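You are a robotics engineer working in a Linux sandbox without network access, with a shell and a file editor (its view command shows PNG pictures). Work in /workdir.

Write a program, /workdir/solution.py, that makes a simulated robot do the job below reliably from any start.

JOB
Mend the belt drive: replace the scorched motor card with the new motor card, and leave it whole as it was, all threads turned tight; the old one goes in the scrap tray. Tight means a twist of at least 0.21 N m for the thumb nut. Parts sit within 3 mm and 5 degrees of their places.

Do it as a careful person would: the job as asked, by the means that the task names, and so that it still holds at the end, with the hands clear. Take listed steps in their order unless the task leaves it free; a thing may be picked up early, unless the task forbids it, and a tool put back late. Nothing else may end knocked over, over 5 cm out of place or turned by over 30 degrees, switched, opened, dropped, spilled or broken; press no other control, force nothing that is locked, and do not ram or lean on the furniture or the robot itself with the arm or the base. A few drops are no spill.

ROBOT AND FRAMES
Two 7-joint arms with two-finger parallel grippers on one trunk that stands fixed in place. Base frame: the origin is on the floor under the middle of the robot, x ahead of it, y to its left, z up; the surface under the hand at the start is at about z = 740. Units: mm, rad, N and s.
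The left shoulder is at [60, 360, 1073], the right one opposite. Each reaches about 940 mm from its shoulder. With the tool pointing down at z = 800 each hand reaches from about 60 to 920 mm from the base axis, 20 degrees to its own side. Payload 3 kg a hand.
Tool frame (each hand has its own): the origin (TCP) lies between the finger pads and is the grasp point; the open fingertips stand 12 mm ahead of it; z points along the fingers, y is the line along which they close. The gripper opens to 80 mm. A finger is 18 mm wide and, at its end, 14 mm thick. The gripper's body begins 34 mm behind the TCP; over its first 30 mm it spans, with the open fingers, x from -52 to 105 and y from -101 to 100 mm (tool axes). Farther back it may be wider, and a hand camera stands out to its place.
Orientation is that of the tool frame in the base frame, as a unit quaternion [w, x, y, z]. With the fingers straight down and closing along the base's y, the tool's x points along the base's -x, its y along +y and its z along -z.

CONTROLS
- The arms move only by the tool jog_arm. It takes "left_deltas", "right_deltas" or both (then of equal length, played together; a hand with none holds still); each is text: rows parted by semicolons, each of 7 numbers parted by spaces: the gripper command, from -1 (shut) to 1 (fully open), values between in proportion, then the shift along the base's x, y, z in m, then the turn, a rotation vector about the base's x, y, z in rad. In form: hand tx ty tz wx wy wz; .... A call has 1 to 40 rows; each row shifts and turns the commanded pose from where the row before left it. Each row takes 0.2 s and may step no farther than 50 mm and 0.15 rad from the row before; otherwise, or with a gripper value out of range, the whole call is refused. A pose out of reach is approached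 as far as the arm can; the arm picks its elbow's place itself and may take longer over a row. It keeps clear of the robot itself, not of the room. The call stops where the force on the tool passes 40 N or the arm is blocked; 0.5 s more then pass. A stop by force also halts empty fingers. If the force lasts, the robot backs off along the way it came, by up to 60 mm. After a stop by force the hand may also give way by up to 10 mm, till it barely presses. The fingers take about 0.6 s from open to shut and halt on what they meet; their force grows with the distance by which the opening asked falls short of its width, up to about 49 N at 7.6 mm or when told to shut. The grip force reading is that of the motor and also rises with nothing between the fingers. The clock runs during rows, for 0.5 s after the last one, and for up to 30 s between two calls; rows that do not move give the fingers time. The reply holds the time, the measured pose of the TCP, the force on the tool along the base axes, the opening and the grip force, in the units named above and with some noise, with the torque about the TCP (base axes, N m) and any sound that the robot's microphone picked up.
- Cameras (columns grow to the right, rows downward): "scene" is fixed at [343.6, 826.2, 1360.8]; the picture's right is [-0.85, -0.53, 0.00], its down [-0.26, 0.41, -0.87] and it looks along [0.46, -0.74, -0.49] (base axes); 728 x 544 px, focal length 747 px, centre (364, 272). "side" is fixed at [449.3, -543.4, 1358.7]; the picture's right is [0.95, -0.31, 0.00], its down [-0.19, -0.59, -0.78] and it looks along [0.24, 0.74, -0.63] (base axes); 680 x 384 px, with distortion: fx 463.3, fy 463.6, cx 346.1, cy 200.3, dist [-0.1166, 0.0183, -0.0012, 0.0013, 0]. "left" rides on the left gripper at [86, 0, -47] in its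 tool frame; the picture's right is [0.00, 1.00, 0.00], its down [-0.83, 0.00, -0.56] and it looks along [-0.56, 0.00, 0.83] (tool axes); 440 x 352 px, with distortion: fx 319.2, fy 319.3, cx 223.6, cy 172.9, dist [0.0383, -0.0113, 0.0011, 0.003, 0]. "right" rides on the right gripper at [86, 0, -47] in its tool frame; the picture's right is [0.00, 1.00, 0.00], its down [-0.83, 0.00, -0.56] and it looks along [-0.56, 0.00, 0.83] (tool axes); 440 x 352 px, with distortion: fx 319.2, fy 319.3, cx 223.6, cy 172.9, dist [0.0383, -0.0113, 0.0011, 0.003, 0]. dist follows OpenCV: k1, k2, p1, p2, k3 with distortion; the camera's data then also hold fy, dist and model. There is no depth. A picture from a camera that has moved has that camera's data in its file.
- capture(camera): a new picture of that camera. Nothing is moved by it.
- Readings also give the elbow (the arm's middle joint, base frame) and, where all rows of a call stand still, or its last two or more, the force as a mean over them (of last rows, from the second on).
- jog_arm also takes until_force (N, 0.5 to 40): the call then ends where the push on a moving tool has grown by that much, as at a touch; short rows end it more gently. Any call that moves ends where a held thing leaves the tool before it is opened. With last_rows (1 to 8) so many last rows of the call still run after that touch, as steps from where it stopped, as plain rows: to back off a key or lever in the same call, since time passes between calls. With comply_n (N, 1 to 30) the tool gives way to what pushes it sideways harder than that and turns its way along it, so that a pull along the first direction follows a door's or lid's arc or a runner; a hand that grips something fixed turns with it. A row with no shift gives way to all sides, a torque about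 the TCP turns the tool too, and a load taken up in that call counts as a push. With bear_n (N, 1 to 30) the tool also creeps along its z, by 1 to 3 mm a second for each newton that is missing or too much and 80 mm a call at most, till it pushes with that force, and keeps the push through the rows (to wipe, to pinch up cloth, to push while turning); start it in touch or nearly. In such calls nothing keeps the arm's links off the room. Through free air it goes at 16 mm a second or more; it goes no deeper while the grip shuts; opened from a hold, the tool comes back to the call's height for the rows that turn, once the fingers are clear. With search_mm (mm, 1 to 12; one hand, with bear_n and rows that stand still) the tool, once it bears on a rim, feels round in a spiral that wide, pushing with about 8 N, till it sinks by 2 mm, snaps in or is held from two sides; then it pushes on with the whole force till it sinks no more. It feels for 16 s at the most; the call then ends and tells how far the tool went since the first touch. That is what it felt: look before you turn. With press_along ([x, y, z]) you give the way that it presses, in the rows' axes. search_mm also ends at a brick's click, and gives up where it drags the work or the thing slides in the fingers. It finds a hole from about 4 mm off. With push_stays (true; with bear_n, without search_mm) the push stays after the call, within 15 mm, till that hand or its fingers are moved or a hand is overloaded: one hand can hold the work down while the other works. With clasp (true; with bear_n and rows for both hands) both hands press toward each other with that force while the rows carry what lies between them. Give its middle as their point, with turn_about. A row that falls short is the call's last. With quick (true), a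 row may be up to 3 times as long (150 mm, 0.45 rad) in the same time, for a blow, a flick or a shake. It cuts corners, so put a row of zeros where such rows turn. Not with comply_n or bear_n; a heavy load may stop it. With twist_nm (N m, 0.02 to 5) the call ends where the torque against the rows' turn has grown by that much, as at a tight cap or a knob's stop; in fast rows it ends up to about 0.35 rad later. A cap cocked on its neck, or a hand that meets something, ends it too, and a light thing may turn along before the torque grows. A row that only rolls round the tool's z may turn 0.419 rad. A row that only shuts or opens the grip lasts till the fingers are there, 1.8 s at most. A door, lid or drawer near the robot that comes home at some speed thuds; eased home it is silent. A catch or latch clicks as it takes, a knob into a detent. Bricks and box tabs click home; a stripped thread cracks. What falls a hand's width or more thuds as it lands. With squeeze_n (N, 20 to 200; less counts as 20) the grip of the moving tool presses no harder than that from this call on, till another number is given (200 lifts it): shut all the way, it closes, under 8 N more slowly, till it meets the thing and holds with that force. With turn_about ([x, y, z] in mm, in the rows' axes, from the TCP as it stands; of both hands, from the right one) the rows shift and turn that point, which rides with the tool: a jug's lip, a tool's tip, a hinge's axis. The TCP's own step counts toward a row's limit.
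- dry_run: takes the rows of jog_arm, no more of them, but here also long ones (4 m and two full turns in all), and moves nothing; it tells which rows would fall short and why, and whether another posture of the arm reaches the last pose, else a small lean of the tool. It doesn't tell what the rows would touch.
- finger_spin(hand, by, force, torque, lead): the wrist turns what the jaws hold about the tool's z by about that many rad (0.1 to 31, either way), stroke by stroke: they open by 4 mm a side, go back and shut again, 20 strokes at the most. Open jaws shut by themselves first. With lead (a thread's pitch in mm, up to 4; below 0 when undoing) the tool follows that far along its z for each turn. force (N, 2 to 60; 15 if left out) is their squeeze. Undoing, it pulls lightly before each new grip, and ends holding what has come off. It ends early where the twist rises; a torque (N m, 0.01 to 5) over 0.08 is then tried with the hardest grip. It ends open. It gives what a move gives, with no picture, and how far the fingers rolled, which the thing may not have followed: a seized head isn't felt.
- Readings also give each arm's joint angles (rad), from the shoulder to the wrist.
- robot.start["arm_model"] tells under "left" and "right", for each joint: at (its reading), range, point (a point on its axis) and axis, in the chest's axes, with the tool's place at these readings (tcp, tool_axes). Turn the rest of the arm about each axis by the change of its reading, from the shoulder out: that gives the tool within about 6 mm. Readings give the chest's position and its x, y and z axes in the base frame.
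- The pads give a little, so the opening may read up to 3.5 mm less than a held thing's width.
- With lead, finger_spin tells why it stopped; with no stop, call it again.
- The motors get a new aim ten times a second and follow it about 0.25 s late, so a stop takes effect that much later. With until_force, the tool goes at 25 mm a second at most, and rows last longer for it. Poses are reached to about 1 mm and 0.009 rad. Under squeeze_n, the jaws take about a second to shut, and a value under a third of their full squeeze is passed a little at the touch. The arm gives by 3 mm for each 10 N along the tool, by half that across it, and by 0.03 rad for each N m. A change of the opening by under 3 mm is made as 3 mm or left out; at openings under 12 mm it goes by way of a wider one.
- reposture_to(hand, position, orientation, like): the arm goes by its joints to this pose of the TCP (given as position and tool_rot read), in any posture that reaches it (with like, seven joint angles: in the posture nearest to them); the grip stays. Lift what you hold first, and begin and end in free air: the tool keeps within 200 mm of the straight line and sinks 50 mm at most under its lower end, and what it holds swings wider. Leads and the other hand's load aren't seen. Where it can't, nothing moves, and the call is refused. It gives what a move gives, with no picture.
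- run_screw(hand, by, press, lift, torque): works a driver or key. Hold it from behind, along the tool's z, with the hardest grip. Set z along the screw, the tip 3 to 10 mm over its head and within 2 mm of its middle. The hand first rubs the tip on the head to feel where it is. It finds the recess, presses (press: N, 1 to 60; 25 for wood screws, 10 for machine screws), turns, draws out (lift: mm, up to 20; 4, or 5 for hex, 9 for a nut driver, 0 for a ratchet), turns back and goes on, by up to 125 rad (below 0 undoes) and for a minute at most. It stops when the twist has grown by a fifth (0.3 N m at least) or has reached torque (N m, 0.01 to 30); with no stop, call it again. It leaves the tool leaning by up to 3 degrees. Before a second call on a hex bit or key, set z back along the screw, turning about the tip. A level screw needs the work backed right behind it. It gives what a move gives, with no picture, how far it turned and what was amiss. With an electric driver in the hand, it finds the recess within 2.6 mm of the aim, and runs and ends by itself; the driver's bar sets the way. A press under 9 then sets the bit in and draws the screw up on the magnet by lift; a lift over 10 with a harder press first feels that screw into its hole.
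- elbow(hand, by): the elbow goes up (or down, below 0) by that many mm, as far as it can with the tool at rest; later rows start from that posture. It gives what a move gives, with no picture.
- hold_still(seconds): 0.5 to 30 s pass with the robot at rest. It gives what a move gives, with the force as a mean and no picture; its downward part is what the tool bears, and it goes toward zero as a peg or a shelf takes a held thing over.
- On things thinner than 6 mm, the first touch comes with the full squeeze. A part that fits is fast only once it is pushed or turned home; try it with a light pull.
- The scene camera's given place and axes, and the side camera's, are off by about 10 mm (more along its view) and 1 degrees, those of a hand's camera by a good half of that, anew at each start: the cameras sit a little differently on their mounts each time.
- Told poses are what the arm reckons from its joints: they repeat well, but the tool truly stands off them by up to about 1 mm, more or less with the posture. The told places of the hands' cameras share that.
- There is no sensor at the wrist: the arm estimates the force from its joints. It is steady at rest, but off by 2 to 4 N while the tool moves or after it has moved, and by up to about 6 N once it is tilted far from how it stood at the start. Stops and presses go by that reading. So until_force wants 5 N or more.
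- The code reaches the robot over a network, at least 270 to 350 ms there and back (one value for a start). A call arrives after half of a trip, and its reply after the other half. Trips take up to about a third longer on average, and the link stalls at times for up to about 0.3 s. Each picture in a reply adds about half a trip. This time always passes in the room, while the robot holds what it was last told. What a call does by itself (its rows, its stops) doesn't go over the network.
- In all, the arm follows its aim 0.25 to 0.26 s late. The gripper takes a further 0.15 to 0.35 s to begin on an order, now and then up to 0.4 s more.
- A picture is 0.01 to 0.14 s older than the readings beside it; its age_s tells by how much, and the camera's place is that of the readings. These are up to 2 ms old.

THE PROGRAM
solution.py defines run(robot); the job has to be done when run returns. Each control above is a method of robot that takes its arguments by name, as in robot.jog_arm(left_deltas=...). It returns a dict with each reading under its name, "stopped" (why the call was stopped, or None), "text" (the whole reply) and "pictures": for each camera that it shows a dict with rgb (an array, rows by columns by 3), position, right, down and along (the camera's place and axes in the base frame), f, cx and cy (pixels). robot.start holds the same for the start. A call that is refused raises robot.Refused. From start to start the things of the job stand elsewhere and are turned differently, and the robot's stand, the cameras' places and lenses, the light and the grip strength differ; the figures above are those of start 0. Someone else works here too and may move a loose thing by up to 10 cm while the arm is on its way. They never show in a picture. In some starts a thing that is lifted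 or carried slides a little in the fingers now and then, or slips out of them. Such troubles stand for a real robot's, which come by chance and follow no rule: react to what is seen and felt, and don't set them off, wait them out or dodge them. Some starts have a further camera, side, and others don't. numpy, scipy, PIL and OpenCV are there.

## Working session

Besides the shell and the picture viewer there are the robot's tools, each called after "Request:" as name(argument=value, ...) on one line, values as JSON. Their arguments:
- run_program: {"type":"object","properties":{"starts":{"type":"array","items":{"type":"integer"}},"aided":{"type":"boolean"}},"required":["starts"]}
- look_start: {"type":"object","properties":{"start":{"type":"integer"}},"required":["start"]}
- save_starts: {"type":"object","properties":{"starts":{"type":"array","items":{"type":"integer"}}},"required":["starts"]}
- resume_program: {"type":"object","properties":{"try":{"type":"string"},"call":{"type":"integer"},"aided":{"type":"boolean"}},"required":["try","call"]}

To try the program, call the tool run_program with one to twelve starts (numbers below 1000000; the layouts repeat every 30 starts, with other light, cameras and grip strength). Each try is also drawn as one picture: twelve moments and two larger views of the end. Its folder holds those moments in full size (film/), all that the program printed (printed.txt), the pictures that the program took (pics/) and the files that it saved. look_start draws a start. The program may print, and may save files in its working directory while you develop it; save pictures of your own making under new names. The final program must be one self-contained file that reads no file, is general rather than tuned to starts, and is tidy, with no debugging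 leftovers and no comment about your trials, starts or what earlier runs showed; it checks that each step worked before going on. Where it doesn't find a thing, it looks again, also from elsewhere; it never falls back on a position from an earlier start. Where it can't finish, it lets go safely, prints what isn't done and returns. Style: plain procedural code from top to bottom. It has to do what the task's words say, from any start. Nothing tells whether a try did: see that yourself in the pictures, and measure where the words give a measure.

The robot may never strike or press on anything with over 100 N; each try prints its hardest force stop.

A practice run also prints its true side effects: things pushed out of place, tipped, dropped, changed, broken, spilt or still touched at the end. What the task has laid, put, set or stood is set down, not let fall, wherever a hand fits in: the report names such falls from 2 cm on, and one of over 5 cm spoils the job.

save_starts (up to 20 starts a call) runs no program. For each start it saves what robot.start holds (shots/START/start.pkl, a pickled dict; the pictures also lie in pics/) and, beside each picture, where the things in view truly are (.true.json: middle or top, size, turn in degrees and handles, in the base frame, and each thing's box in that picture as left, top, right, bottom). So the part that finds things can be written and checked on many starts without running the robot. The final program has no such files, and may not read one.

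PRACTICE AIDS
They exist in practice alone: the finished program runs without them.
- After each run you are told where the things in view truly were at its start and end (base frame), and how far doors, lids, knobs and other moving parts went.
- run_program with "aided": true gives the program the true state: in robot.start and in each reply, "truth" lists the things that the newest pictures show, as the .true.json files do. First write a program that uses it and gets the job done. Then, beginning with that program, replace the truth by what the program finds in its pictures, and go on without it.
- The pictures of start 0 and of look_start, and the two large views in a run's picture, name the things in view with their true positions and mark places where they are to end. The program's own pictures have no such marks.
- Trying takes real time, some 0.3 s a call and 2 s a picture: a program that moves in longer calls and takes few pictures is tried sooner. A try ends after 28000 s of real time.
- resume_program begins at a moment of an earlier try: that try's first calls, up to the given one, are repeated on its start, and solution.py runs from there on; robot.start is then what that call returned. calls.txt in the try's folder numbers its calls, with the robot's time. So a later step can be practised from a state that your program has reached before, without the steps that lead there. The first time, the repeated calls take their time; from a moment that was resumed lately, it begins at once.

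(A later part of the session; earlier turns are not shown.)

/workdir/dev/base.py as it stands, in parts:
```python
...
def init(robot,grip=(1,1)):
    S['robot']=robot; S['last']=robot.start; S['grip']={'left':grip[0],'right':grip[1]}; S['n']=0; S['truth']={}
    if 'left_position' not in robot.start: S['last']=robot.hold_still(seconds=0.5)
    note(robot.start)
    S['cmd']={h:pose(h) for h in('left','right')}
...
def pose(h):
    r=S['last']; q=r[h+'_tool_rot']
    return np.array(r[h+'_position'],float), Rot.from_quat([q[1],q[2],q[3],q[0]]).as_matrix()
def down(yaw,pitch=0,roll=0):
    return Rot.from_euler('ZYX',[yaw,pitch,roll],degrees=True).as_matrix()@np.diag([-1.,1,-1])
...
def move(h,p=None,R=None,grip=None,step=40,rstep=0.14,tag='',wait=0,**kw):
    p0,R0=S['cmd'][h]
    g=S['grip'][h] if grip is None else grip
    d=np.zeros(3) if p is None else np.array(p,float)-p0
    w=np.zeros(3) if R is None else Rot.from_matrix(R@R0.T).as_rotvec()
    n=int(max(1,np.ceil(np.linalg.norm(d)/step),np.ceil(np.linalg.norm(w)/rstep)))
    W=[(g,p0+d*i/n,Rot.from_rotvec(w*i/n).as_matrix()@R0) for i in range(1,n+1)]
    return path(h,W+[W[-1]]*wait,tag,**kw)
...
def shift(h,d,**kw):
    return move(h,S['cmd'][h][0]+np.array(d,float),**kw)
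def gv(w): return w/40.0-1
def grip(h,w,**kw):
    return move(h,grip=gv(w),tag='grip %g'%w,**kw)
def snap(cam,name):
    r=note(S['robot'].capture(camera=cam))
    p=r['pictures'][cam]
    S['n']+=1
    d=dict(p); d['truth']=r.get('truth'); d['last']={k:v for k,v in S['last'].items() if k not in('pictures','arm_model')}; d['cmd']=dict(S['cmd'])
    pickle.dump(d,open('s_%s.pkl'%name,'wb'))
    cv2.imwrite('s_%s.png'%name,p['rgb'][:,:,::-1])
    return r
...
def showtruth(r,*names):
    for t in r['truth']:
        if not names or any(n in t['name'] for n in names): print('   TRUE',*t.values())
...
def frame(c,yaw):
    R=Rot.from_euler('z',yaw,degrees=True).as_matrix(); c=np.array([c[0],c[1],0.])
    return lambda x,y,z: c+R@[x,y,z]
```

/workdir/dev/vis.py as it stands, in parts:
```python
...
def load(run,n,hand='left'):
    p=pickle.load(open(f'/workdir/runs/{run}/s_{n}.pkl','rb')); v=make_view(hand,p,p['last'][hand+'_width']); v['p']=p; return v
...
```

```bash
cd /workdir; cut -c1-330 runs/011_start0/printed.txt | sed 's/\["stopped in row/STOP/' | sed 's/\.0\b//g'
```

```text
grip 38 t=783/278 [715, 251.1, 885.6] e [0.5 0.3 0.8] [0. 0. 0.] F [-0.9, 2.6, -1.9] T [-0.27, -0.04, -0.05] w 37.8 ff 0 j7 -2.72 
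roll t=786.2/280 [714.8, 251, 885.8] e [0.3 0.2 1. ] [-0.1  0.4  0.5] F [-0.4, -0.3, -2.9] T [0.06, 0.1, -0.05] w 37.8 ff 0 j7 1.75 
free t=787.4/281 [714.5, 250.9, 885.6] e [0.  0.1 0.8] [-0.   0.1 -0.1] F [-0.7, 2.1, -2.8] T [-0.27, -0.01, 0.04] w 37.8 ff 0 j7 1.45 
free t=788.4/282 [714.4, 250.2, 885.4] e [-0.1 -0.6  0.6] [-0.2  0.3 -0.2] F [-0.6, 0.4, -2.7] T [-0.09, 0.02, 0.05] w 37.8 ff 0.1 j7 1.16 
grip 0 t=789.9/285 [714.4, 250.6, 885.7] e [-0.1 -0.2  0.9] [-0.1  0.2  0.1] F [-1.9, 1, -1.6] T [-0.15, -0.01, 0.08] w 26.7 ff 49 j7 1.16 
step t=791.4/290 [714.4, 250.6, 885.7] e [-0.1 -0.2  0.9] [-0.2  0.3  0.7] F [2, 1.8, -2.6] T [-0.32, 0.06, 0.25] w 26.7 ff 48.5 j7 1.15 
step t=792.9/295 [714.4, 250.6, 885.7] e [-0.1 -0.2  0.9] [-0.1  0.5  0.8] F [-1.3, 1, -1.8] T [-0.14, 0.32, 0.16] w 26.7 ff 49.4 j7 1.11 
step t=794.4/299 [714.4, 250.5, 885.7] e [-0.1 -0.3  0.9] [0.  0.5 0.6] F [-3.4, 2.3, -2.3] T [-0.29, -0.23, 0.38] w 26.7 ff 48.6 j7 1.09 
   NUT [739, 178, 842] -71 0 [788, 896]
   NUT [714, 251, 878] 103 0 [870, 887]
step t=796.4/307 [714.4, 250.5, 885.7] e [-0.1 -0.3  0.9] [0.1 0.5 0.6] F [-0.6, 2.3, -4] T [-0.26, -0.24, 0.27] w 26.7 ff 49 j7 1.06 
step t=797.9/311 [714.4, 250.5, 885.7] e [-0.1 -0.3  0.9] [0.  0.6 0.7] F [1.3, 1.1, -3.9] T [-0.09, 0.34, 0.19] w 26.7 ff 49 j7 1.03 
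step t=799.3/315 [714.4, 250.5, 885.7] e [-0.1 -0.3  0.9] [0.2 0.6 0.7] F [-1.9, 1.1, -4] T [-0.21, -0.28, 0.42] w 26.7 ff 49 j7 1.00 
   NUT [739, 178, 842] -71 0 [788, 896]
   NUT [714, 251, 878] 98 0 [870, 887]
step t=801.3/320 [714.4, 250.5, 885.7] e [-0.1 -0.3  0.9] [0.3 0.3 0.8] F [1.8, 1.4, -4.9] T [-0.08, 0.34, 0.38] w 26.7 ff 49.2 j7 0.98 
step t=802.8/324 [714.4, 250.5, 885.6] e [-0.1 -0.3  0.8] [0.2 0.4 0.9] F [-3.1, 0.9, -3.7] T [-0.08, -0.11, 0.57] w 26.7 ff 48.9 j7 0.94 
step t=804.2/329 [714.4, 250.5, 885.6] e [-0.1 -0.3  0.8] [0.3 0.5 1.1] F [-1.4, -0.3, -5.2] T [0.1, 0.24, 0.4] w 26.7 ff 48.9 j7 0.92 
   NUT [739, 178, 842] -71 0 [788, 896]
   NUT [714, 251, 878] 94 0 [870, 887]
step t=806.3/335 [714.3, 250.5, 885.6] e [-0.2 -0.3  0.8] [0.4 0.2 0.9] F [-2.1, -0.3, -2.4] T [0.06, 0.22, 0.58] w 26.7 ff 48.6 j7 0.89 
grip 38 t=807.7/338 [714.3, 250.6, 885.6] e [-0.2 -0.2  0.8] [0.3 0.1 0.3] F [-0.7, 1.6, -3.5] T [-0.08, 0.07, 0.1] w 37.8 ff 0.1 j7 0.87 
grip 0 t=809.2/340 [714.3, 250.6, 885.6] e [-0.2 -0.2  0.8] [0.3 0.1 0.4] F [-2.3, 1.3, -3] T [-0.11, -0.09, 0.23] w 26.7 ff 48.4 j7 0.88 
slow t=810.5/343 [714.4, 250.6, 885.6] e [0. 0. 0.] [0. 0. 0.] F [0.8, 1.2, -3.5] T [0.01, 0.01, 0.19] w 26.7 ff 48.7 j7 0.87 ['stopped in row 2 (left hand): the torque grew by the amount asked; the commanded pose is now the measured one']
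   NUT [739, 178, 842] -71 0 [788, 896]
   NUT [714, 251, 878] 92 0 [870, 887]
grip 38 t=812.5/349 [714.4, 250.6, 885.6] e [0. 0. 0.] [-0.1 -0.1  0.3] F [-0.1, 0.2, -3.8] T [0.12, 0.14, 0.08] w 37.8 ff 0.1 j7 0.88 
grip 0 t=814/352 [714.4, 250.6, 885.7] e [0.  0.  0.1] [-0.1 -0.1  0.4] F [1.7, 0.7, -3.9] T [0.1, 0.16, 0.12] w 26.7 ff 48.9 j7 0.88 
slow t=821/369 [714.1, 250.8, 885.7] e [-0.3  0.2  0.1] [-0.3 -0.   0.5] F [0.2, 0.1, -3.6] T [-0.04, -0.03, 0.01] w 26.7 ff 49.4 j7 -0.08 
   NUT [739, 178, 842] -71 0 [788, 896]
   NUT [714, 251, 878] 90 0 [870, 887]
grip 38 t=823/375 [714.2, 250.7, 885.7] e [-0.2  0.1  0.1] [-0.3 -0.   0.3] F [-0.4, 0, -3.5] T [-0.01, -0.09, -0.03] w 37.5 ff 0 j7 -0.08 
spin t=836.3/403 [714.6, 250.9, 885.7] e [0.2 0.3 0.1] [-0.3 -0.  -1.6] F [-0.6, 1.9, -1.7] T [-0.27, -0.05, -0.08] w 41.6 ff 0.1 j7 -0.11 ['fingers rolled: 0.035', 'strokes: 2', 'stopped: the twist at the wrist rose to the torque asked for']
time_s: 836.3
left_position: [714.6, 250.9, 885.7]
left_tool_rot: [0.003, -0.124, 0.992, 0]
left_ft_force: [-0.6, 1.9, -1.7]
left_mean force: [-0.43, 1.87, -1.81]
left_torque: [-0.27, -0.05, -0.08]
left_width: 41.6
left_finger_force: 0.1
left_joint angles: [1.035, 0.958, -1.086, 1.7, 0.948, 1.096, -0.106]
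left_elbow: [265.9, 156.2, 1223.2]
right_position: [587, -155, 1144.4]
right_tool_rot: [0.001, 0, 1, -0.001]
right_ft_force: [-1.2, -0.7, -1.3]
right_mean force: [-1.12, -0.68, -1.21]
right_torque: [0.05, -0.22, 0.17]
right_width: 79.9
right_finger_force: 0.1
right_joint angles: [0.29, 0.012, 0.082, 1.864, -0.003, 1.265, 0.374]
right_elbow: [139.8, -329.1, 1388]
chest position: [-0.1, -0, 1073]
chest axes: [[1, 0, 0], [0, 1, 0], [0, 0, 1]]
stops so far: 1, the hardest at 40 N
fingers rolled: 0.035
strokes: 2
stopped: the twist at the wrist rose to the t
   NUT [739, 178, 842] -71 0 [788, 896]
   NUT [714, 251, 878] 90 0 [870, 887]
grip 38 t=838.4/406 [714.6, 250.9, 885.7] e [0. 0. 0.] [0. 0. 0.] F [-0.5, 2.1, -1.8] T [-0.28, -0.05, -0.09] w 37.8 ff 0 j7 -0.11 
grip 0 t=839.9/409 [714.6, 250.9, 885.7] e [0. 0. 0.] [0. 0. 0.] F [0.2, 1.2, -1.7] T [-0.02, -0.07, -0.08] w 26.7 ff 48.8 j7 -0.11 
roll t=841.8/414 [714.5, 250.9, 884.8] e [-0.1  0.  -0.9] [ 0.   0.3 -0.2] F [-1.4, 0.6, -2.1] T [0.08, -0.31, -0.05] w 27.3 ff 48.7 j7 -1.98 
   NUT [739, 178, 842] -71 0 [788, 896]
   NUT [714, 251, 878] 86 0 [870, 887]
grip 38 t=843.6/419 [714.5, 251, 886.2] e [-0.1  0.1  0.5] [ 0.3 -0.1 -0.2] F [-1.7, -0.7, -1.9] T [0.08, -0.06, -0.05] w 38.1 ff 0 j7 -1.98 
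roll t=844.9/420 [714.4, 250.9, 885.9] e [-0.2  0.   0.2] [ 0.2 -0.2 -0.2] F [-0.5, 0.2, -1.4] T [-0.01, 0.07, -0.04] w 38.1 ff 0 j7 -2.00 
grip 0 t=846.2/422 [714.4, 250.9, 886] e [-0.2  0.   0.3] [ 0.3 -0.2 -0.3] F [0.2, -0.1, -1.4] T [0.06, 0.26, -0.13] w 27 ff 49 j7 -2.00 
undo t=847.7/426 [714.4, 250.9, 886.1] e [-0.2  0.   0.4] [ 0.3 -0.2 -1. ] F [-3, -0.3, 3.1] T [0.1, 0.2, -0.31] w 27 ff 49.3 j7 -1.99 
undo t=849.2/430 [714.4, 250.9, 886.3] e [-0.2  0.   0.6] [ 0.1  0.  -0.8] F [-2.6, 1.4, 1.6] T [-0.13, -0.27, -0.25] w 27 ff 49.2 j7 -1.97 
undo t=850.7/434 [714.4, 250.8, 886.4] e [-0.2 -0.1  0.7] [ 0.1  0.  -0.8] F [-1.5, 1.5, 0.2] T [-0.08, -0.29, -0.23] w 27 ff 49 j7 -1.95 
   NUT [739, 178, 842] -71 0 [788, 896]
   NUT [714, 251, 878] 87 0 [870, 887]
undo t=852.7/440 [714.4, 250.8, 886.4] e [-0.2 -0.1  0.7] [ 0.1  0.2 -0.7] F [-2.9, 0.2, 2.4] T [-0.06, 0.16, -0.24] w 27 ff 49.1 j7 -1.93 
undo t=854.2/444 [714.4, 250.8, 886.5] e [-0.2 -0.1  0.8] [ 0.2  0.3 -0.6] F [-0.1, 0.4, -0.6] T [-0.04, 0.17, -0.25] w 27 ff 48.9 j7 -1.91 
undo t=855.6/448 [714.5, 250.9, 886.5] e [-0.1  0.   0.8] [ 0.1  0.2 -0.5] F [-2.3, 0.6, 1.5] T [-0.12, 0.22, -0.2] w 27 ff 48.9 j7 -1.89 
   NUT [739, 178, 842] -71 0 [788, 896]
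   NUT [714, 251, 878] 88 0 [870, 887]
undo t=857.6/454 [714.5, 250.9, 886.5] e [-0.1  0.   0.8] [ 0.1  0.3 -0.8] F [-4, -0.4, 2.1] T [-0.04, 0.07, -0.19] w 27 ff 48.8 j7 -1.87 
undo t=859.1/458 [714.5, 250.9, 886.4] e [-0.1  0.   0.7] [ 0.1  0.3 -0.7] F [-2.3, 1, 0.3] T [-0.16, -0.35, -0.07] w 27 ff 49 j7 -1.85 
undo t=860.5/462 [714.5, 250.9, 886.4] e [-0.1  0.   0.7] [ 0.1  0.3 -0.5] F [-2.3, 1, 1.6] T [-0.2, 0.27, -0.14] w 27 ff 48.9 j7 -1.83 
   NUT [739, 178, 842] -71 0 [788, 896]
   NUT [714, 251, 878] 89 0 [870, 887]
undo t=862.5/468 [714.4, 250.9, 886.4] e [-0.2  0.   0.7] [-0.1  0.  -0.4] F [-3.2, 0.6, 1] T [-0.14, 0.17, -0.1] w 27 ff 49.5 j7 -1.81 
```

```bash
cd /workdir; cat > dev/e6.py <<'E'
def run(robot):
    init(robot,grip=(-1,1))
    h='left'; yaw=-71.3; D=frame([739.4,177.9],yaw)
    move(h,D(0,0,902),down(yaw,10))
    move(h,D(0,0,815),until_force=6,tag='card touch'); showtruth(snap(h,'k_touch'),'scorched')
    for k in range(8):
        r=shift(h,[0,0,-2],wait=2,tag='push')
        if 'click' in r['text']: break
    showtruth(snap(h,'k_home'),'scorched','chassis')
    p=pose(h)[0]; move(h,p); move(h,p+[0,0,20],step=4,tag='pull'); 
    move(h,D(0,0,815),until_force=6,tag='card touch'); grip(h,16); showtruth(snap(h,'k_rel'),'scorched')
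    move(h,D(0,0,865),step=15); grip(h,0); move(h,D(0,0,865),down(yaw,0))
    move(h,D(0,0,830),until_force=6,tag='tip touch')
    move(h,D(0,0,815),until_force=25,tag='press'); showtruth(snap(h,'k_pressed'),'scorched','chassis'); 
    move(h,D(0,0,865),step=15); move(h,D(0,0,865),down(yaw,10),grip=gv(16),wait=3)
    move(h,D(0,0,822),until_force=6); grip(h,0); move(h,D(0,0,840),step=4,tag='pull'); move(h,D(0,0,930),step=10)
    # tray
    Y=frame([757,-99],-90)
    C=Rot.from_euler('z',-90,degrees=True).as_matrix()@Rot.from_euler('x',30,degrees=True).as_matrix()
    R=C@down(0,10); p=Y(0,30,744)+C@[0,0,67]
    move(h,p+[0,0,130],R); move(h,p+[0,0,25]); snap('side','t_sd')
    move(h,p-[0,0,5],until_force=6,tag='tray touch'); showtruth(snap(h,'t_touch'),'scorched','tray')
    for w in (25,40,55,70,80): grip(h,w); showtruth(snap(h,'t_%d'%w),'scorched')
    snap('side','t_sd2')
    q=pose(h)[0]; move(h,q+[-20,0,-3],step=4,until_force=8); showtruth(snap(h,'t_away'),'scorched','tray')
    move(h,q+[-20,0,150]); showtruth(snap(h,'t_up'),'scorched','tray')
    H=frame([836,451],-102)
    move(h,H(0,0,930)+[-40,0,0],down(-102,10),grip=gv(24)); move(h,H(0,0,880)); snap(h,'h_above')
    move(h,H(0,0,812),until_force=6); grip(h,0); snap(h,'h_grip')
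    for k in range(4): shift(h,[0,0,3],wait=2,tag='pull')
    shift(h,[0,0,30],step=10); showtruth(snap(h,'h_up'),'motor card','holder')
E
cat dev/base.py dev/e6.py > solution.py
```

```text
(no output)
```

Request:
resume_program(try="008_start0", call=230, aided=true)

```text
start 0: the program ran to its end; ended at 535 s after 61 calls; force stops 1, the hardest at 40 N; side effects: dr motor card is still touched; picture: runs/012_start0/film.png
truly, at the start (base frame, mm): drive chassis middle [739.0, 178.0, 810.0], turned -71.0 degrees; drive cover middle [739.0, 178.0, 842.0], turned -71.0 degrees; motor card middle [836.0, 451.0, 781.0], turned -102.0 degrees; thumb nut middle [714.0, 251.0, 878.0], turned -71.0 degrees; thumb nut middle [764.0, 106.0, 878.0], turned -71.0 degrees; scrap top [757.0, -99.0, 744.0], turned -90.0 degrees; scrap tray middle [757.0, -99.0, 752.0], turned -90.0 degrees
truly, at the end (base frame, mm): drive chassis middle [700.0, 263.0, 818.0], turned -74.0 degrees; card comb middle [620.0, 321.0, 747.0], turned -47.0 degrees; card comb middle [695.0, 433.0, 749.0], turned -85.0 degrees; fan plate middle [610.0, -1.0, 750.0], turned -90.0 degrees; air filter middle [718.0, 399.0, 747.0], turned -85.0 degrees; drive cover middle [641.0, 599.0, 794.0], turned -90.0 degrees; speed card middle [727.0, 272.0, 797.0], turned -74.0 degrees; motor card middle [839.0, 450.0, 823.0], turned -98.0 degrees; brake card middle [670.0, 255.0, 800.0], turned -74.0 degrees; thumb nut middle [600.0, 350.0, 748.0], turned 50.0 degrees; thumb nut middle [600.0, 410.0, 748.0], turned 72.0 degrees; scorched motor card middle [759.0, -64.0, 757.0], turned -83.0 degrees; scrap top [757.0, -99.0, 744.0], turned -90.0 degrees; card holder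 middle [841.0, 450.0, 752.0], turned -98.0 degrees; leaflet middle [997.0, 231.0, 873.0], turned -90.0 degrees; scrap tray middle [757.0, -99.0, 752.0], turned -90.0 degrees
7 -0.45 
   TRUE scorched motor card [759.0, -64.0, 757.0] [138.0, 10.0, 72.0] -83.0 91 [740.0, 773.0]
 t=513.4/113 [729.7, -48.4, 817.0] e [-0.6  0.1  0.3] [0. 0. 0.] F [-1.3, 0.7, -1.6] T [0.0, -0.14, 0.01] w 79.9 ff 0.1 j7 -0.40 
   TRUE scorched motor card [759.0, -64.0, 757.0] [138.0, 10.0, 72.0] -83.0 91 [740.0, 773.0]
   TRUE scrap tray [757.0, -99.0, 752.0] [190.0, 120.0, 25.0] -90.0 0 [740.0, 765.0]
 t=515.2/116 [730.2, -48.0, 878.2] e [ -0.1   0.5 -91.5] [0. 0. 0.] F [-1.2, 0.9, -0.9] T [-0.12, -0.24, -0.1] w 79.9 ff 0.1 j7 -0.45 ['left hand out of reach, approached as far as the arm can: row 2 (row 2: the arm would meet the other arm; short by 14.0 mm and 0.0']
   TRUE scorched motor card [759.0, -64.0, 757.0] [138.0, 10.0, 72.0] -83.0 91 [740.0, 773.0]
   TRUE scrap tray [757.0, -99.0, 752.0] [190.0, 120.0, 25.0] -90.0 0 [740.0, 765.0]
 t=519.1/121 [783.2, 326.7, 861.8] e [0. 0. 0.] [0. 0. 0.] F [0.9, -0.3, 1.5] T [-0.13, 0.56, -0.06] w 23.5 ff 0.0 j7 -1.32 ['stopped in row 12 (left hand): the force on the tool passed its limit at 40 N (the readings are from after the stop); the commande']
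 t=520.8/124 [835.9, 450.9, 879.1] e [-0.1 -0.1 -0.9] [-0.4 -0.6 -0.2] F [-0.1, 0.4, -2.3] T [-0.11, -0.05, 0.06] w 23.5 ff 0.0 j7 -1.57 
 t=524.9/128 [836.1, 451.2, 811.6] e [ 0.1  0.2 -0.4] [-0.2 -0.8 -0.2] F [-3.4, -0.2, 0.0] T [-0.09, -0.27, 0.23] w 23.5 ff 0.0 j7 -1.54 
grip 0 t=526.3/130 [836.1, 451.3, 811.9] e [ 0.1  0.3 -0.1] [-0.1 -0.7 -0.4] F [-2.6, 1.5, 0.8] T [-0.08, -0.19, 0.08] w 9.5 ff 48.5 j7 -1.54 
pull t=528.3/135 [836.0, 451.0, 813.0] e [-0. -0. -2.] [-0.2 -0.6 -0.2] F [-3.0, -0.1, -2.4] T [-0.12, -0.14, 0.05] w 9.5 ff 49.0 j7 -1.54 
pull t=529.7/138 [836.2, 451.0, 816.9] e [ 0.2 -0.  -1.1] [-0.  -0.6 -0.2] F [-2.2, 2.0, -2.7] T [-0.03, -0.12, 0.0] w 9.5 ff 48.9 j7 -1.54 
pull t=531.2/140 [836.2, 450.7, 819.6] e [ 0.2 -0.3 -1.4] [-0.2 -0.8 -0.2] F [-0.2, 0.6, -3.5] T [-0.1, 0.0, 0.14] w 9.5 ff 49.3 j7 -1.54 
pull t=532.6/142 [836.2, 450.7, 822.6] e [ 0.2 -0.3 -1.4] [-0.2 -0.8 -0.2] F [-1.3, 0.4, -4.0] T [-0.16, -0.1, 0.05] w 9.5 ff 48.7 j7 -1.54 
 t=534.1/144 [836.3, 450.4, 852.6] e [ 0.3 -0.6 -1.4] [-0.2 -0.8 -0.2] F [-1.8, -1.1, -4.4] T [0.05, -0.14, 0.07] w 9.5 ff 49.4 j7 -1.55 
   TRUE motor card [839.0, 450.0, 823.0] [138.0, 10.0, 72.0] -98.0 5 [786.0, 859.0]
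   TRUE scorched motor card [759.0, -64.0, 757.0] [138.0, 10.0, 72.0] -83.0 91 [740.0, 773.0]
   TRUE card holder [841.0, 450.0, 752.0] [160.0, 48.0, 24.0] -98.0 0 [740.0, 764.0]
```

```bash
cd /workdir; cut -c1-200 runs/012_start0/printed.txt | sed 's/\["stopped in row.*"/STOP/' | sed 's/\.0\b//g'
```

```text
 t=448.7/4 [739.4, 178.7, 902.2] e [0.  0.8 0.2] [-0.2  0.1 -0.1] F [-0.2, 0.1, -2] T [-0.06, -0.05, -0.04] w 9.5 ff 49 j7 -0.77 
card touch t=453.1/11 [739.7, 177.9, 825] e [0. 0. 0.] [0. 0. 0.] F [1.3, -1, -7.5] T [-0.04, -0.1, 0.2] w 9.5 ff 49.6 j7 -0.74 ["stopped in row 3 (left hand): the force on the tool changed by as 
   TRUE scorched motor card [739, 178, 794] [138, 10, 72] -71 0 [758, 830]
push t=455.1/15 [739.8, 178, 825.3] e [0.1 0.1 2.3] [-0.   0.2  0. ] F [-0.5, -0.9, -3.7] T [0.02, 0.01, 0.2] w 9.5 ff 48.9 j7 -0.74 
push t=456.6/18 [739.6, 177.8, 825.3] e [-0.1 -0.1  4.3] [0.2 0.  0.1] F [-0.2, 0, 0] T [0.1, -0.02, 0.2] w 9.5 ff 49.6 j7 -0.74 
push t=458/20 [739.9, 177.8, 825.3] e [ 0.2 -0.1  6.3] [0.1 0.2 0. ] F [-2.4, 0.5, 3.4] T [0.07, 0.13, 0.21] w 9.5 ff 48.8 j7 -0.74 
push t=459.5/23 [740.1, 177.8, 825] e [ 0.4 -0.1  8. ] [0.  0.2 0.1] F [-4.8, 0.9, 6.2] T [0.11, 0.05, 0.13] w 9.5 ff 48.8 j7 -0.74 
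push t=460.9/25 [739.6, 177.8, 822] e [-0.1 -0.1  7. ] [ 0.1 -0.1 -0. ] F [-2.2, 0, 4.5] T [0.08, -0.06, 0.13] w 9.5 ff 49.4 j7 -0.74 ['heard: snap']
push t=462.4/28 [739.7, 177.6, 821.9] e [ 0.  -0.3  8.9] [0.2 0.  0.1] F [-5, 1.1, 8.1] T [0.12, 0.01, 0.09] w 9.5 ff 48.8 j7 -0.74 
push t=463.9/31 [739.8, 177.7, 821.9] e [ 0.1 -0.2 10.9] [ 0.2 -0.1  0.1] F [-5, 0.6, 11.7] T [0.1, 0.02, 0.12] w 9.5 ff 49.2 j7 -0.74 
push t=465.3/34 [739.9, 177.7, 821.9] e [ 0.2 -0.2 12.9] [ 0.2 -0.1 -0. ] F [-6.5, 1.1, 15.1] T [0.11, 0.07, 0.13] w 9.5 ff 49.3 j7 -0.74 
   TRUE drive chassis [739, 178, 810] [180, 122, 141] -71 0 [740, 881]
   TRUE scorched motor card [740, 178, 791] [138, 10, 72] -71 0 [755, 827]
 t=466.9/38 [739.4, 177.5, 821.9] e [-0.5 -0.2  0. ] [ 0.2 -0.1  0.1] F [1.2, -0.7, -6.6] T [0.02, -0.25, 0.17] w 9.5 ff 48.9 j7 -0.74 
pull t=468.8/42 [739.5, 177.9, 843.1] e [-0.4  0.2  1.2] [ 0.2  0.  -0. ] F [-1.6, -0.2, -2.3] T [0.01, -0.08, -0.16] w 9.5 ff 49.4 j7 -0.75 ['heard: pop']
card touch t=470.8/46 [739.4, 177.9, 825.7] e [0. 0. 0.] [0. 0. 0.] F [2, -1.1, -5] T [-0.09, 0.05, 0.25] w 9.5 ff 48.7 j7 -0.74 ["stopped in row 1 (left hand): the force on the tool changed by as
grip 16 t=472.6/48 [739.4, 177.7, 826.6] e [ 0.  -0.2  0.9] [0. 0. 0.] F [0.3, -0.3, -2.2] T [-0.04, 0.11, 0.08] w 16.5 ff 0.2 j7 -0.74 
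   TRUE scorched motor card [739, 178, 795] [138, 10, 72] -71 0 [758, 831]
 t=474.6/51 [738.2, 177.9, 865.8] e [-1.2  0.   0.8] [0. 0. 0.] F [-0.1, 0.7, -3.8] T [-0.09, 0.02, -0.15] w 16.5 ff 0.1 j7 -0.76 
grip 0 t=476.1/53 [738.4, 177.8, 866.3] e [-1.  -0.1  1.3] [0. 0. 0.] F [-0.1, 0.3, -3.8] T [-0.06, 0.03, -0.18] w 0 ff 34.2 j7 -0.76 
 t=478.1/54 [738.2, 177.5, 865.4] e [-1.2 -0.4  0.4] [0.3 0.1 0.1] F [-0.2, 0.3, -3.2] T [-0.13, -0.1, 0] w 0 ff 33.4 j7 -0.82 
tip touch t=480.2/56 [739.2, 177.3, 843.2] e [0. 0. 0.] [0. 0. 0.] F [-0.8, -0.3, -3.8] T [-0.1, -0.07, 0.05] w 0 ff 33.7 j7 -0.82 ["stopped in row 1 (left hand): the force on the tool changed by as
press t=482.1/59 [739.4, 177.6, 839.3] e [0. 0. 0.] [0. 0. 0.] F [-0.8, 0.3, -0.1] T [0.01, -0.03, 0.01] w 0 ff 34 j7 -0.82 ['heard: snap', "stopped in row 1 (left hand): the force on the tool cha
   TRUE drive chassis [739, 178, 810] [180, 122, 141] -71 0 [740, 881]
   TRUE scorched motor card [739, 178, 791] [138, 10, 72] -71 0 [755, 827]
 t=483.9/64 [738.6, 178, 864.4] e [-0.8  0.1 -0.6] [ 0.1  0.1 -0.2] F [-1.1, -0.1, -1.2] T [-0.1, -0.15, 0.03] w 0 ff 33.8 j7 -0.82 
 t=485.8/65 [738.2, 178, 864.5] e [-1.2  0.1 -0.5] [ 0.1  0.1 -0.2] F [-0.1, -0.4, -3.8] T [0.02, -0.03, 0.17] w 15.9 ff 0.1 j7 -0.76 
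 t=488.3/68 [738.4, 178.3, 821.8] e [-1.   0.4 -0.2] [ 0.   0.  -0.2] F [-0.9, -0.2, -2.4] T [0.01, -0.05, 0.15] w 15.9 ff 0.1 j7 -0.74 
grip 0 t=489.8/71 [738.9, 178.7, 821.9] e [-0.5  0.8 -0.1] [ 0.   0.  -0.1] F [1.6, 0, -2.2] T [0, -0.07, 0.2] w 9.5 ff 49.1 j7 -0.74 
pull t=491.6/75 [738.8, 178.3, 839.7] e [-0.6  0.4 -0.3] [ 0.   0.  -0.1] F [0.1, 1.5, -4] T [-0.04, -0.24, -0.15] w 9.5 ff 49 j7 -0.75 ['heard: pop']
 t=494.4/80 [738.4, 177.7, 929.7] e [-1.  -0.2 -0.3] [ 0.1  0.1 -0.2] F [-0.2, -0.1, -2.5] T [-0.04, 0.09, 0.02] w 9.5 ff 48.6 j7 -0.79 
 t=496.5/84 [750.6, -47.7, 931.2] e [-2.9 51.3 -0.8] [-0.8  5.7  3.1] F [0.3, 1.3, -3] T [-0.2, 0.11, 0.1] w 9.5 ff 49.2 j7 -0.54 ['left hand out of reach, approached as far as the arm can: row 6 (r
 t=498.2/87 [749.8, -48.3, 825.8] e [-3.7 50.7 -1.2] [-0.7  5.8  3.1] F [-0.4, 0.3, -1.9] T [-0.16, -0.04, 0.08] w 9.5 ff 48.9 j7 -0.46 
tray touch t=500.4/92 [750.3, -48.4, 819.7] e [0. 0. 0.] [0. 0. 0.] F [-1.4, 0, -1.7] T [-0.05, -0.18, 0.07] w 9.5 ff 49.4 j7 -0.46 ["stopped in row 1 (left hand): the force on the tool changed by a
   TRUE scorched motor card [763, -49, 791] [138, 10, 72] -87 24 [756, 827]
   TRUE scrap tray [757, -99, 752] [190, 120, 25] -90 0 [740, 765]
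grip 25 t=502.4/95 [750.3, -48.5, 819.7] e [ 0.  -0.1  0. ] [0. 0. 0.] F [-1.2, 0, -1.7] T [-0.08, -0.14, 0.07] w 25.4 ff 0.1 j7 -0.45 
   TRUE scorched motor card [761, -55, 783] [138, 10, 72] -91 30 [737, 829]
grip 40 t=504.3/99 [750.3, -48.5, 819.7] e [ 0.  -0.1  0. ] [0. 0. 0.] F [-1.3, 0.2, -1.8] T [-0.09, -0.14, 0.07] w 40.5 ff 0.1 j7 -0.45 
   TRUE scorched motor card [759, -55, 780] [138, 10, 72] -89 37 [736, 825]
grip 55 t=506.3/102 [750.3, -48.5, 819.7] e [ 0.  -0.1  0. ] [0. 0. 0.] F [-1.4, 0, -1.8] T [-0.09, -0.15, 0.07] w 55.4 ff 0.3 j7 -0.45 
   TRUE scorched motor card [757, -56, 778] [138, 10, 72] -89 45 [736, 819]
grip 70 t=508.2/105 [750.2, -48.5, 819.7] e [-0.1 -0.1  0. ] [0. 0. 0.] F [-1.3, 0, -1.7] T [-0.08, -0.14, 0.07] w 70.5 ff 0.1 j7 -0.45 
   TRUE scorched motor card [759, -64, 757] [138, 10, 72] -83 91 [740, 773]
grip 80 t=510.2/108 [750.3, -48.5, 819.7] e [ 0.  -0.1  0. ] [0. 0. 0.] F [-1.2, 0.1, -1.5] T [-0.09, -0.14, 0.07] w 79.9 ff 0 j7 -0.45 
   TRUE scorched motor card [759, -64, 757] [138, 10, 72] -83 91 [740, 773]
 t=513.4/113 [729.7, -48.4, 817] e [-0.6  0.1  0.3] [0. 0. 0.] F [-1.3, 0.7, -1.6] T [0, -0.14, 0.01] w 79.9 ff 0.1 j7 -0.40 
   TRUE scorched motor card [759, -64, 757] [138, 10, 72] -83 91 [740, 773]
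   TRUE scrap tray [757, -99, 752] [190, 120, 25] -90 0 [740, 765]
 t=515.2/116 [730.2, -48, 878.2] e [ -0.1   0.5 -91.5] [0. 0. 0.] F [-1.2, 0.9, -0.9] T [-0.12, -0.24, -0.1] w 79.9 ff 0.1 j7 -0.45 ['left hand out of reach, approached as far as the arm can: row 2 
   TRUE scorched motor card [759, -64, 757] [138, 10, 72] -83 91 [740, 773]
   TRUE scrap tray [757, -99, 752] [190, 120, 25] -90 0 [740, 765]
 t=519.1/121 [783.2, 326.7, 861.8] e [0. 0. 0.] [0. 0. 0.] F [0.9, -0.3, 1.5] T [-0.13, 0.56, -0.06] w 23.5 ff 0 j7 -1.32 ['stopped in row 12 (left hand): the force on the tool passed its limit at 4
 t=520.8/124 [835.9, 450.9, 879.1] e [-0.1 -0.1 -0.9] [-0.4 -0.6 -0.2] F [-0.1, 0.4, -2.3] T [-0.11, -0.05, 0.06] w 23.5 ff 0 j7 -1.57 
 t=524.9/128 [836.1, 451.2, 811.6] e [ 0.1  0.2 -0.4] [-0.2 -0.8 -0.2] F [-3.4, -0.2, 0] T [-0.09, -0.27, 0.23] w 23.5 ff 0 j7 -1.54 
grip 0 t=526.3/130 [836.1, 451.3, 811.9] e [ 0.1  0.3 -0.1] [-0.1 -0.7 -0.4] F [-2.6, 1.5, 0.8] T [-0.08, -0.19, 0.08] w 9.5 ff 48.5 j7 -1.54 
pull t=528.3/135 [836, 451, 813] e [-0. -0. -2.] [-0.2 -0.6 -0.2] F [-3, -0.1, -2.4] T [-0.12, -0.14, 0.05] w 9.5 ff 49 j7 -1.54 
pull t=529.7/138 [836.2, 451, 816.9] e [ 0.2 -0.  -1.1] [-0.  -0.6 -0.2] F [-2.2, 2, -2.7] T [-0.03, -0.12, 0] w 9.5 ff 48.9 j7 -1.54 
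pull t=531.2/140 [836.2, 450.7, 819.6] e [ 0.2 -0.3 -1.4] [-0.2 -0.8 -0.2] F [-0.2, 0.6, -3.5] T [-0.1, 0, 0.14] w 9.5 ff 49.3 j7 -1.54 
pull t=532.6/142 [836.2, 450.7, 822.6] e [ 0.2 -0.3 -1.4] [-0.2 -0.8 -0.2] F [-1.3, 0.4, -4] T [-0.16, -0.1, 0.05] w 9.5 ff 48.7 j7 -1.54 
 t=534.1/144 [836.3, 450.4, 852.6] e [ 0.3 -0.6 -1.4] [-0.2 -0.8 -0.2] F [-1.8, -1.1, -4.4] T [0.05, -0.14, 0.07] w 9.5 ff 49.4 j7 -1.55 
   TRUE motor card [839, 450, 823] [138, 10, 72] -98 5 [786, 859]
   TRUE scorched motor card [759, -64, 757] [138, 10, 72] -83 91 [740, 773]
   TRUE card holder [841, 450, 752] [160, 48, 24] -98 0 [740, 764]
```

```bash
cd /workdir; python - <<'E'
import pickle,numpy as np
for s in list(range(0,30,3))+[59,1029]:
    d=pickle.load(open(f'shots/{s}/start.pkl','rb'))
    print(s,d['left_position'],d['right_position'],d['left_tool_rot'],d['chest position'],list(d['pictures']), d['pictures']['left']['rgb'].shape, round(d['pictures']['left']['f']))
print([ (j['range']) for j in d['arm_model']['left']['joints']] if 'joints' in d['arm_model']['left'] else d['arm_model']['left'])
print(d.keys()); print(d['pictures']['left'].keys())
E
grep -h "ff 4\|ff 5\|ff 3" runs/005_start9/printed.txt | head -3; ls runs/012_start0/pics | head; cat runs/012_start0/pics/*left.json | head -30
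```

```text
0 [573.7, 356.9, 1128.4] [586.7, -155.8, 1144.7] [0.0, 0.001, 1.0, 0.0] [-0.1, -0.0, 1073.0] ['scene', 'right', 'left', 'side'] (352, 440, 3) 319
3 [474.5, 217.1, 1070.8] [675.6, -168.8, 1081.7] [0.001, 0.002, 1.0, 0.0] [0.1, -0.0, 1073.1] ['scene', 'right', 'left', 'side'] (352, 440, 3) 319
6 [486.6, 272.9, 1121.5] [646.0, -248.2, 1069.8] [0.0, 0.0, 1.0, 0.0] [-0.1, 0.0, 1073.0] ['scene', 'right', 'left', 'side'] (352, 440, 3) 319
9 [583.7, 291.0, 1122.7] [584.6, -121.3, 1083.1] [0.0, 0.001, 1.0, 0.0] [-0.0, 0.1, 1072.9] ['scene', 'right', 'left', 'side'] (352, 440, 3) 319
12 [578.0, 280.9, 1063.2] [679.8, -164.1, 1044.2] [0.0, 0.0, 1.0, 0.0] [0.1, -0.0, 1073.0] ['scene', 'right', 'left', 'side'] (352, 440, 3) 319
15 [514.2, 261.8, 1136.3] [580.6, -136.3, 1127.1] [0.0, 0.001, 1.0, 0.0] [-0.1, 0.2, 1073.0] ['scene', 'right', 'left', 'side'] (352, 440, 3) 319
18 [481.5, 237.7, 1124.5] [573.0, -197.7, 1119.2] [0.0, 0.001, 1.0, 0.0] [0.1, 0.1, 1072.8] ['scene', 'right', 'left', 'side'] (352, 440, 3) 319
21 [472.9, 244.8, 1090.3] [548.5, -99.4, 1144.5] [-0.001, 0.002, 1.0, 0.001] [0.1, -0.2, 1073.0] ['scene', 'right', 'left', 'side'] (352, 440, 3) 319
24 [515.7, 289.7, 1080.1] [533.6, -199.8, 1061.8] [0.0, 0.0, 1.0, -0.001] [0.1, -0.0, 1073.2] ['scene', 'right', 'left', 'side'] (352, 440, 3) 319
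27 [529.6, 316.4, 1076.8] [405.5, -67.4, 1108.6] [0.0, 0.0, 1.0, 0.0] [-0.2, -0.0, 1072.8] ['scene', 'right', 'left', 'side'] (352, 440, 3) 319
59 [476.4, 235.5, 1128.2] [614.6, -251.0, 1122.8] [0.0, 0.0, 1.0, 0.0] [-0.1, 0.0, 1073.0] ['scene', 'right', 'left', 'side'] (352, 440, 3) 319
1029 [535.8, 387.3, 1093.5] [638.3, -222.9, 1104.3] [0.0, 0.0, 1.0, 0.0] [0.1, 0.0, 1073.0] ['scene', 'right', 'left', 'side'] (352, 440, 3) 319
{'at': [-0.0466, -0.22934, -0.0103, 2.26718, -0.00262, 1.10392, -0.05585], 'range': [[-2.86234, 2.86234], [-1.72788, 1.72788], [-2.86234, 2.86234], [0.10472, 3.03687], [-2.86234, 2.86234], [-0.57596, 3.12414], [-3.64774, 2.07694]], 'point': [[60.0, 360.0, 0.0], [60.0, 360.0, 0.0], [-11.8, 356.7, 307.7], [68.4, 361.2, 326.5], [447.9, 382.5, 227.3], [447.9, 382.5, 227.3], [535.7, 387.4, 120.3]], 'axis': [[0.0, 0.0, -1.0], [-0.0466, 0.9989, 0.0], [0.2272, 0.0106, -0.9738], [-0.0565, 0.9984, -0.0023], [-0.8916, -0.0494, 0.4502], [-0.0553, 0.9985, 0.0001], [0.0001, -0.0001, 1.0]], 'slides': [False, False, False, False, False, False, False], 'tcp': [535.7, 387.4, 20.3], 'tool_axes': [[-1.0, 0.0005, 0.0001], [0.0005, 1.0, 0.0001], [-0.0001, 0.0001, -1.0]]}
dict_keys(['stopped', 'text', 'time_s', 'left_position', 'left_tool_rot', 'left_ft_force', 'left_torque', 'left_width', 'left_finger_force', 'left_joint angles', 'left_elbow', 'right_position', 'right_tool_rot', 'right_ft_force', 'right_torque', 'right_width', 'right_finger_force', 'right_joint angles', 'right_elbow', 'chest position', 'chest axes', 'pictures', 'arm_model'])
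dict_keys(['position', 'right', 'down', 'along', 'f', 'cx', 'cy', 'fy', 'dist', 'model', 'age_s', 'rgb'])
grip 0 t=7.6/9 [702.4, 152.2, 888.6] F [2.7, 0.2, 1.1] T [-0.03, 0.01, 0.07] w 13.9 ff 44.3 j7 -1.40 
still t=9.2/14 [702.4, 152.2, 888.6] F [2.7, 0.3, 1.2] T [-0.03, 0.05, 0.04] w 13.9 ff 44.0 j7 -1.40 
 t=11.3/21 [699.5, 152.9, 889.2] F [4.3, -1.2, -22.7] T [0.21, -0.36, -0.02] w 13.9 ff 44.3 j7 -1.40 
275_scene.json
275_scene.png
278_left.json
278_left.png
287_left.json
287_left.png
293_left.json
293_left.png
299_left.json
299_left.png
{"position": [715.1, 250.1, 885.9], "right": [0.9477, 0.3191, 0.0005], "down": [0.2903, -0.8629, 0.4137], "along": [0.1325, -0.392, -0.9104], "f": 319.2, "cx": 223.6, "cy": 172.9, "fy": 319.3, "dist": [0.0383, -0.0113, 0.0011, 0.003, 0], "model": "radial", "age_s": 0.04}{"position": [715.5, 249.7, 882.9], "right": [0.9473, 0.3202, 0.0051], "down": [0.2899, -0.8643, 0.4112], "along": [0.1361, -0.3881, -0.9116], "f": 319.2, "cx": 223.6, "cy": 172.9, "fy": 319.3, "dist": [0.0383, -0.0113, 0.0011, 0.003, 0], "model": "radial", "age_s": 0.043}{"position": [714.8, 249.7, 887.5], "right": [0.9472, 0.3206, 0.0025], "down": [0.291, -0.8628, 0.4134], "along": [0.1347, -0.3908, -0.9106], "f": 319.2, "cx": 223.6, "cy": 172.9, "fy": 319.3, "dist": [0.0383, -0.0113, 0.0011, 0.003, 0], "model": "radial", "age_s": 0.017}{"position": [711.4, 258.5, 886.7], "right": [0.9464, 0.323, 0.0057], "down": [0.2642, -0.7841, 0.5615], "along": [0.1859, -0.53, -0.8274], "f": 319.2, "cx": 223.6, "cy": 172.9, "fy": 319.3, "dist": [0.0383, -0.0113, 0.0011, 0.003, 0], "model": "radial", "age_s": 0.013}{"position": [720.4, 25.9, 874.9], "right": [0.9081, 0.0541, 0.4153], "down": [-0.1182, -0.9182, 0.3781], "along": [0.4018, -0.3925, -0.8274], "f": 319.2, "cx": 223.6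, "cy": 172.9, "fy": 319.3, "dist": [0.0383, -0.0113, 0.0011, 0.003, 0], "model": "radial", "age_s": 0.036}{"position": [720.4, 25.9, 874.9], "right": [0.9081, 0.0541, 0.4153], "down": [-0.1183, -0.9182, 0.3781], "along": [0.4018, -0.3925, -0.8274], "f": 319.2, "cx": 223.6, "cy": 172.9, "fy": 319.3, "dist": [0.0383, -0.0113, 0.0011, 0.003, 0], "model": "radial", "age_s": 0.037}{"position": [720.4, 25.9, 874.9], "right": [0.9081, 0.0541, 0.4153], "down": [-0.1183, -0.9182, 0.3781], "along": [0.4018, -0.3925, -0.8274], "f": 319.2, "cx": 223.6, "cy": 172.9, "fy": 319.3, "dist": [0.0383, -0.0113, 0.0011, 0.003, 0], "model": "radial", "age_s": 0.029}{"position": [720.4, 25.8, 874.9], "right": [0.908, 0.054, 0.4154], "down": [-0.1184, -0.9182, 0.3781], "along": [0.4018, -0.3926, -0.8273], "f": 319.2, "cx": 223.6, "cy": 172.9, "fy": 319.3, "dist": [0.0383, -0.0113, 0.0011, 0.003, 0], "model": "radial", "age_s": 0.021}{"position": [720.4, 25.8, 874.9], "right": [0.908, 0.054, 0.4154], "down": [-0.1184, -0.9182, 0.3782], "along": [0.4018, -0.3926, -0.8273], "f": 319.2, "cx": 223.6, "cy": 172.9, "fy": 319.3, "dist": [0.0383, -0.0113, 0.0011, 0.003, 0], "model": "radial", "age_s": 0.036}{"position": [720.4, 25.8, 874.9], "right": [0.908, 0.054, 0.4154], "down": [-0.1184, -0.9182, 0.3782], "along": [0.4018, -0.3926, -0.8273], "f": 319.2, "cx": 223.6, "cy": 172.9, "fy": 319.3, "dist": [0.0383, -0.0113, 0.0011, 0.003, 0], "model": "radial", "age_s": 0.044}{"position": [699.9, 26.4, 871.9], "right": [0.9082, 0.0542, 0.4152], "down": [-0.1184, -0.918, 0.3786], "along": [0.4016, -0.3929, -0.8272], "f": 319.2, "cx": 223.6, "cy": 172.9, "fy": 319.3, "dist": [0.0383, -0.0113, 0.0011, 0.003, 0], "model": "radial", "age_s": 0.032}{"position": [700.1, 26.5, 933.8], "right": [0.9083, 0.0537, 0.4148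], "down": [-0.1184, -0.9181, 0.3783], "along": [0.4012, -0.3927, -0.8275], "f": 319.2, "cx": 223.6, "cy": 172.9, "fy": 319.3, "dist": [0.0383, -0.0113, 0.0011, 0.003, 0], "model": "radial", "age_s": 0.024}{"position": [840.5, 526.2, 941.4], "right": [0.987, -0.1352, 0.0866], "down": [-0.1585, -0.9056, 0.3933], "along": [0.0252, -0.4019, -0.9153], "f": 319.2, "cx": 223.6, "cy": 172.9, "fy": 319.3, "dist": [0.0383, -0.0113, 0.0011, 0.003, 0], "model": "radial", "age_s": 0.043}{"position": [841.2, 525.9, 874.3], "right": [0.9867, -0.138, 0.0855], "down": [-0.1606, -0.9061, 0.3913], "along": [0.0235, -0.3999, -0.9163], "f": 319.2, "cx": 223.6, "cy": 172.9, "fy": 319.3, "dist": [0.0383, -0.0113, 0.0011, 0.003, 0], "model": "radial", "age_s": 0.035}{"position": [841.3, 525.5, 915.2], "right": [0.9869, -0.1355, 0.0869], "down": [-0.1589, -0.9058, 0.3927], "along": [0.0256, -0.4013, -0.9156], "f": 319.2, "cx": 223.6, "cy": 172.9, "fy": 319.3, "dist": [0.0383, -0.0113, 0.0011, 0.003, 0], "model": "radial", "age_s": 0.042}
```

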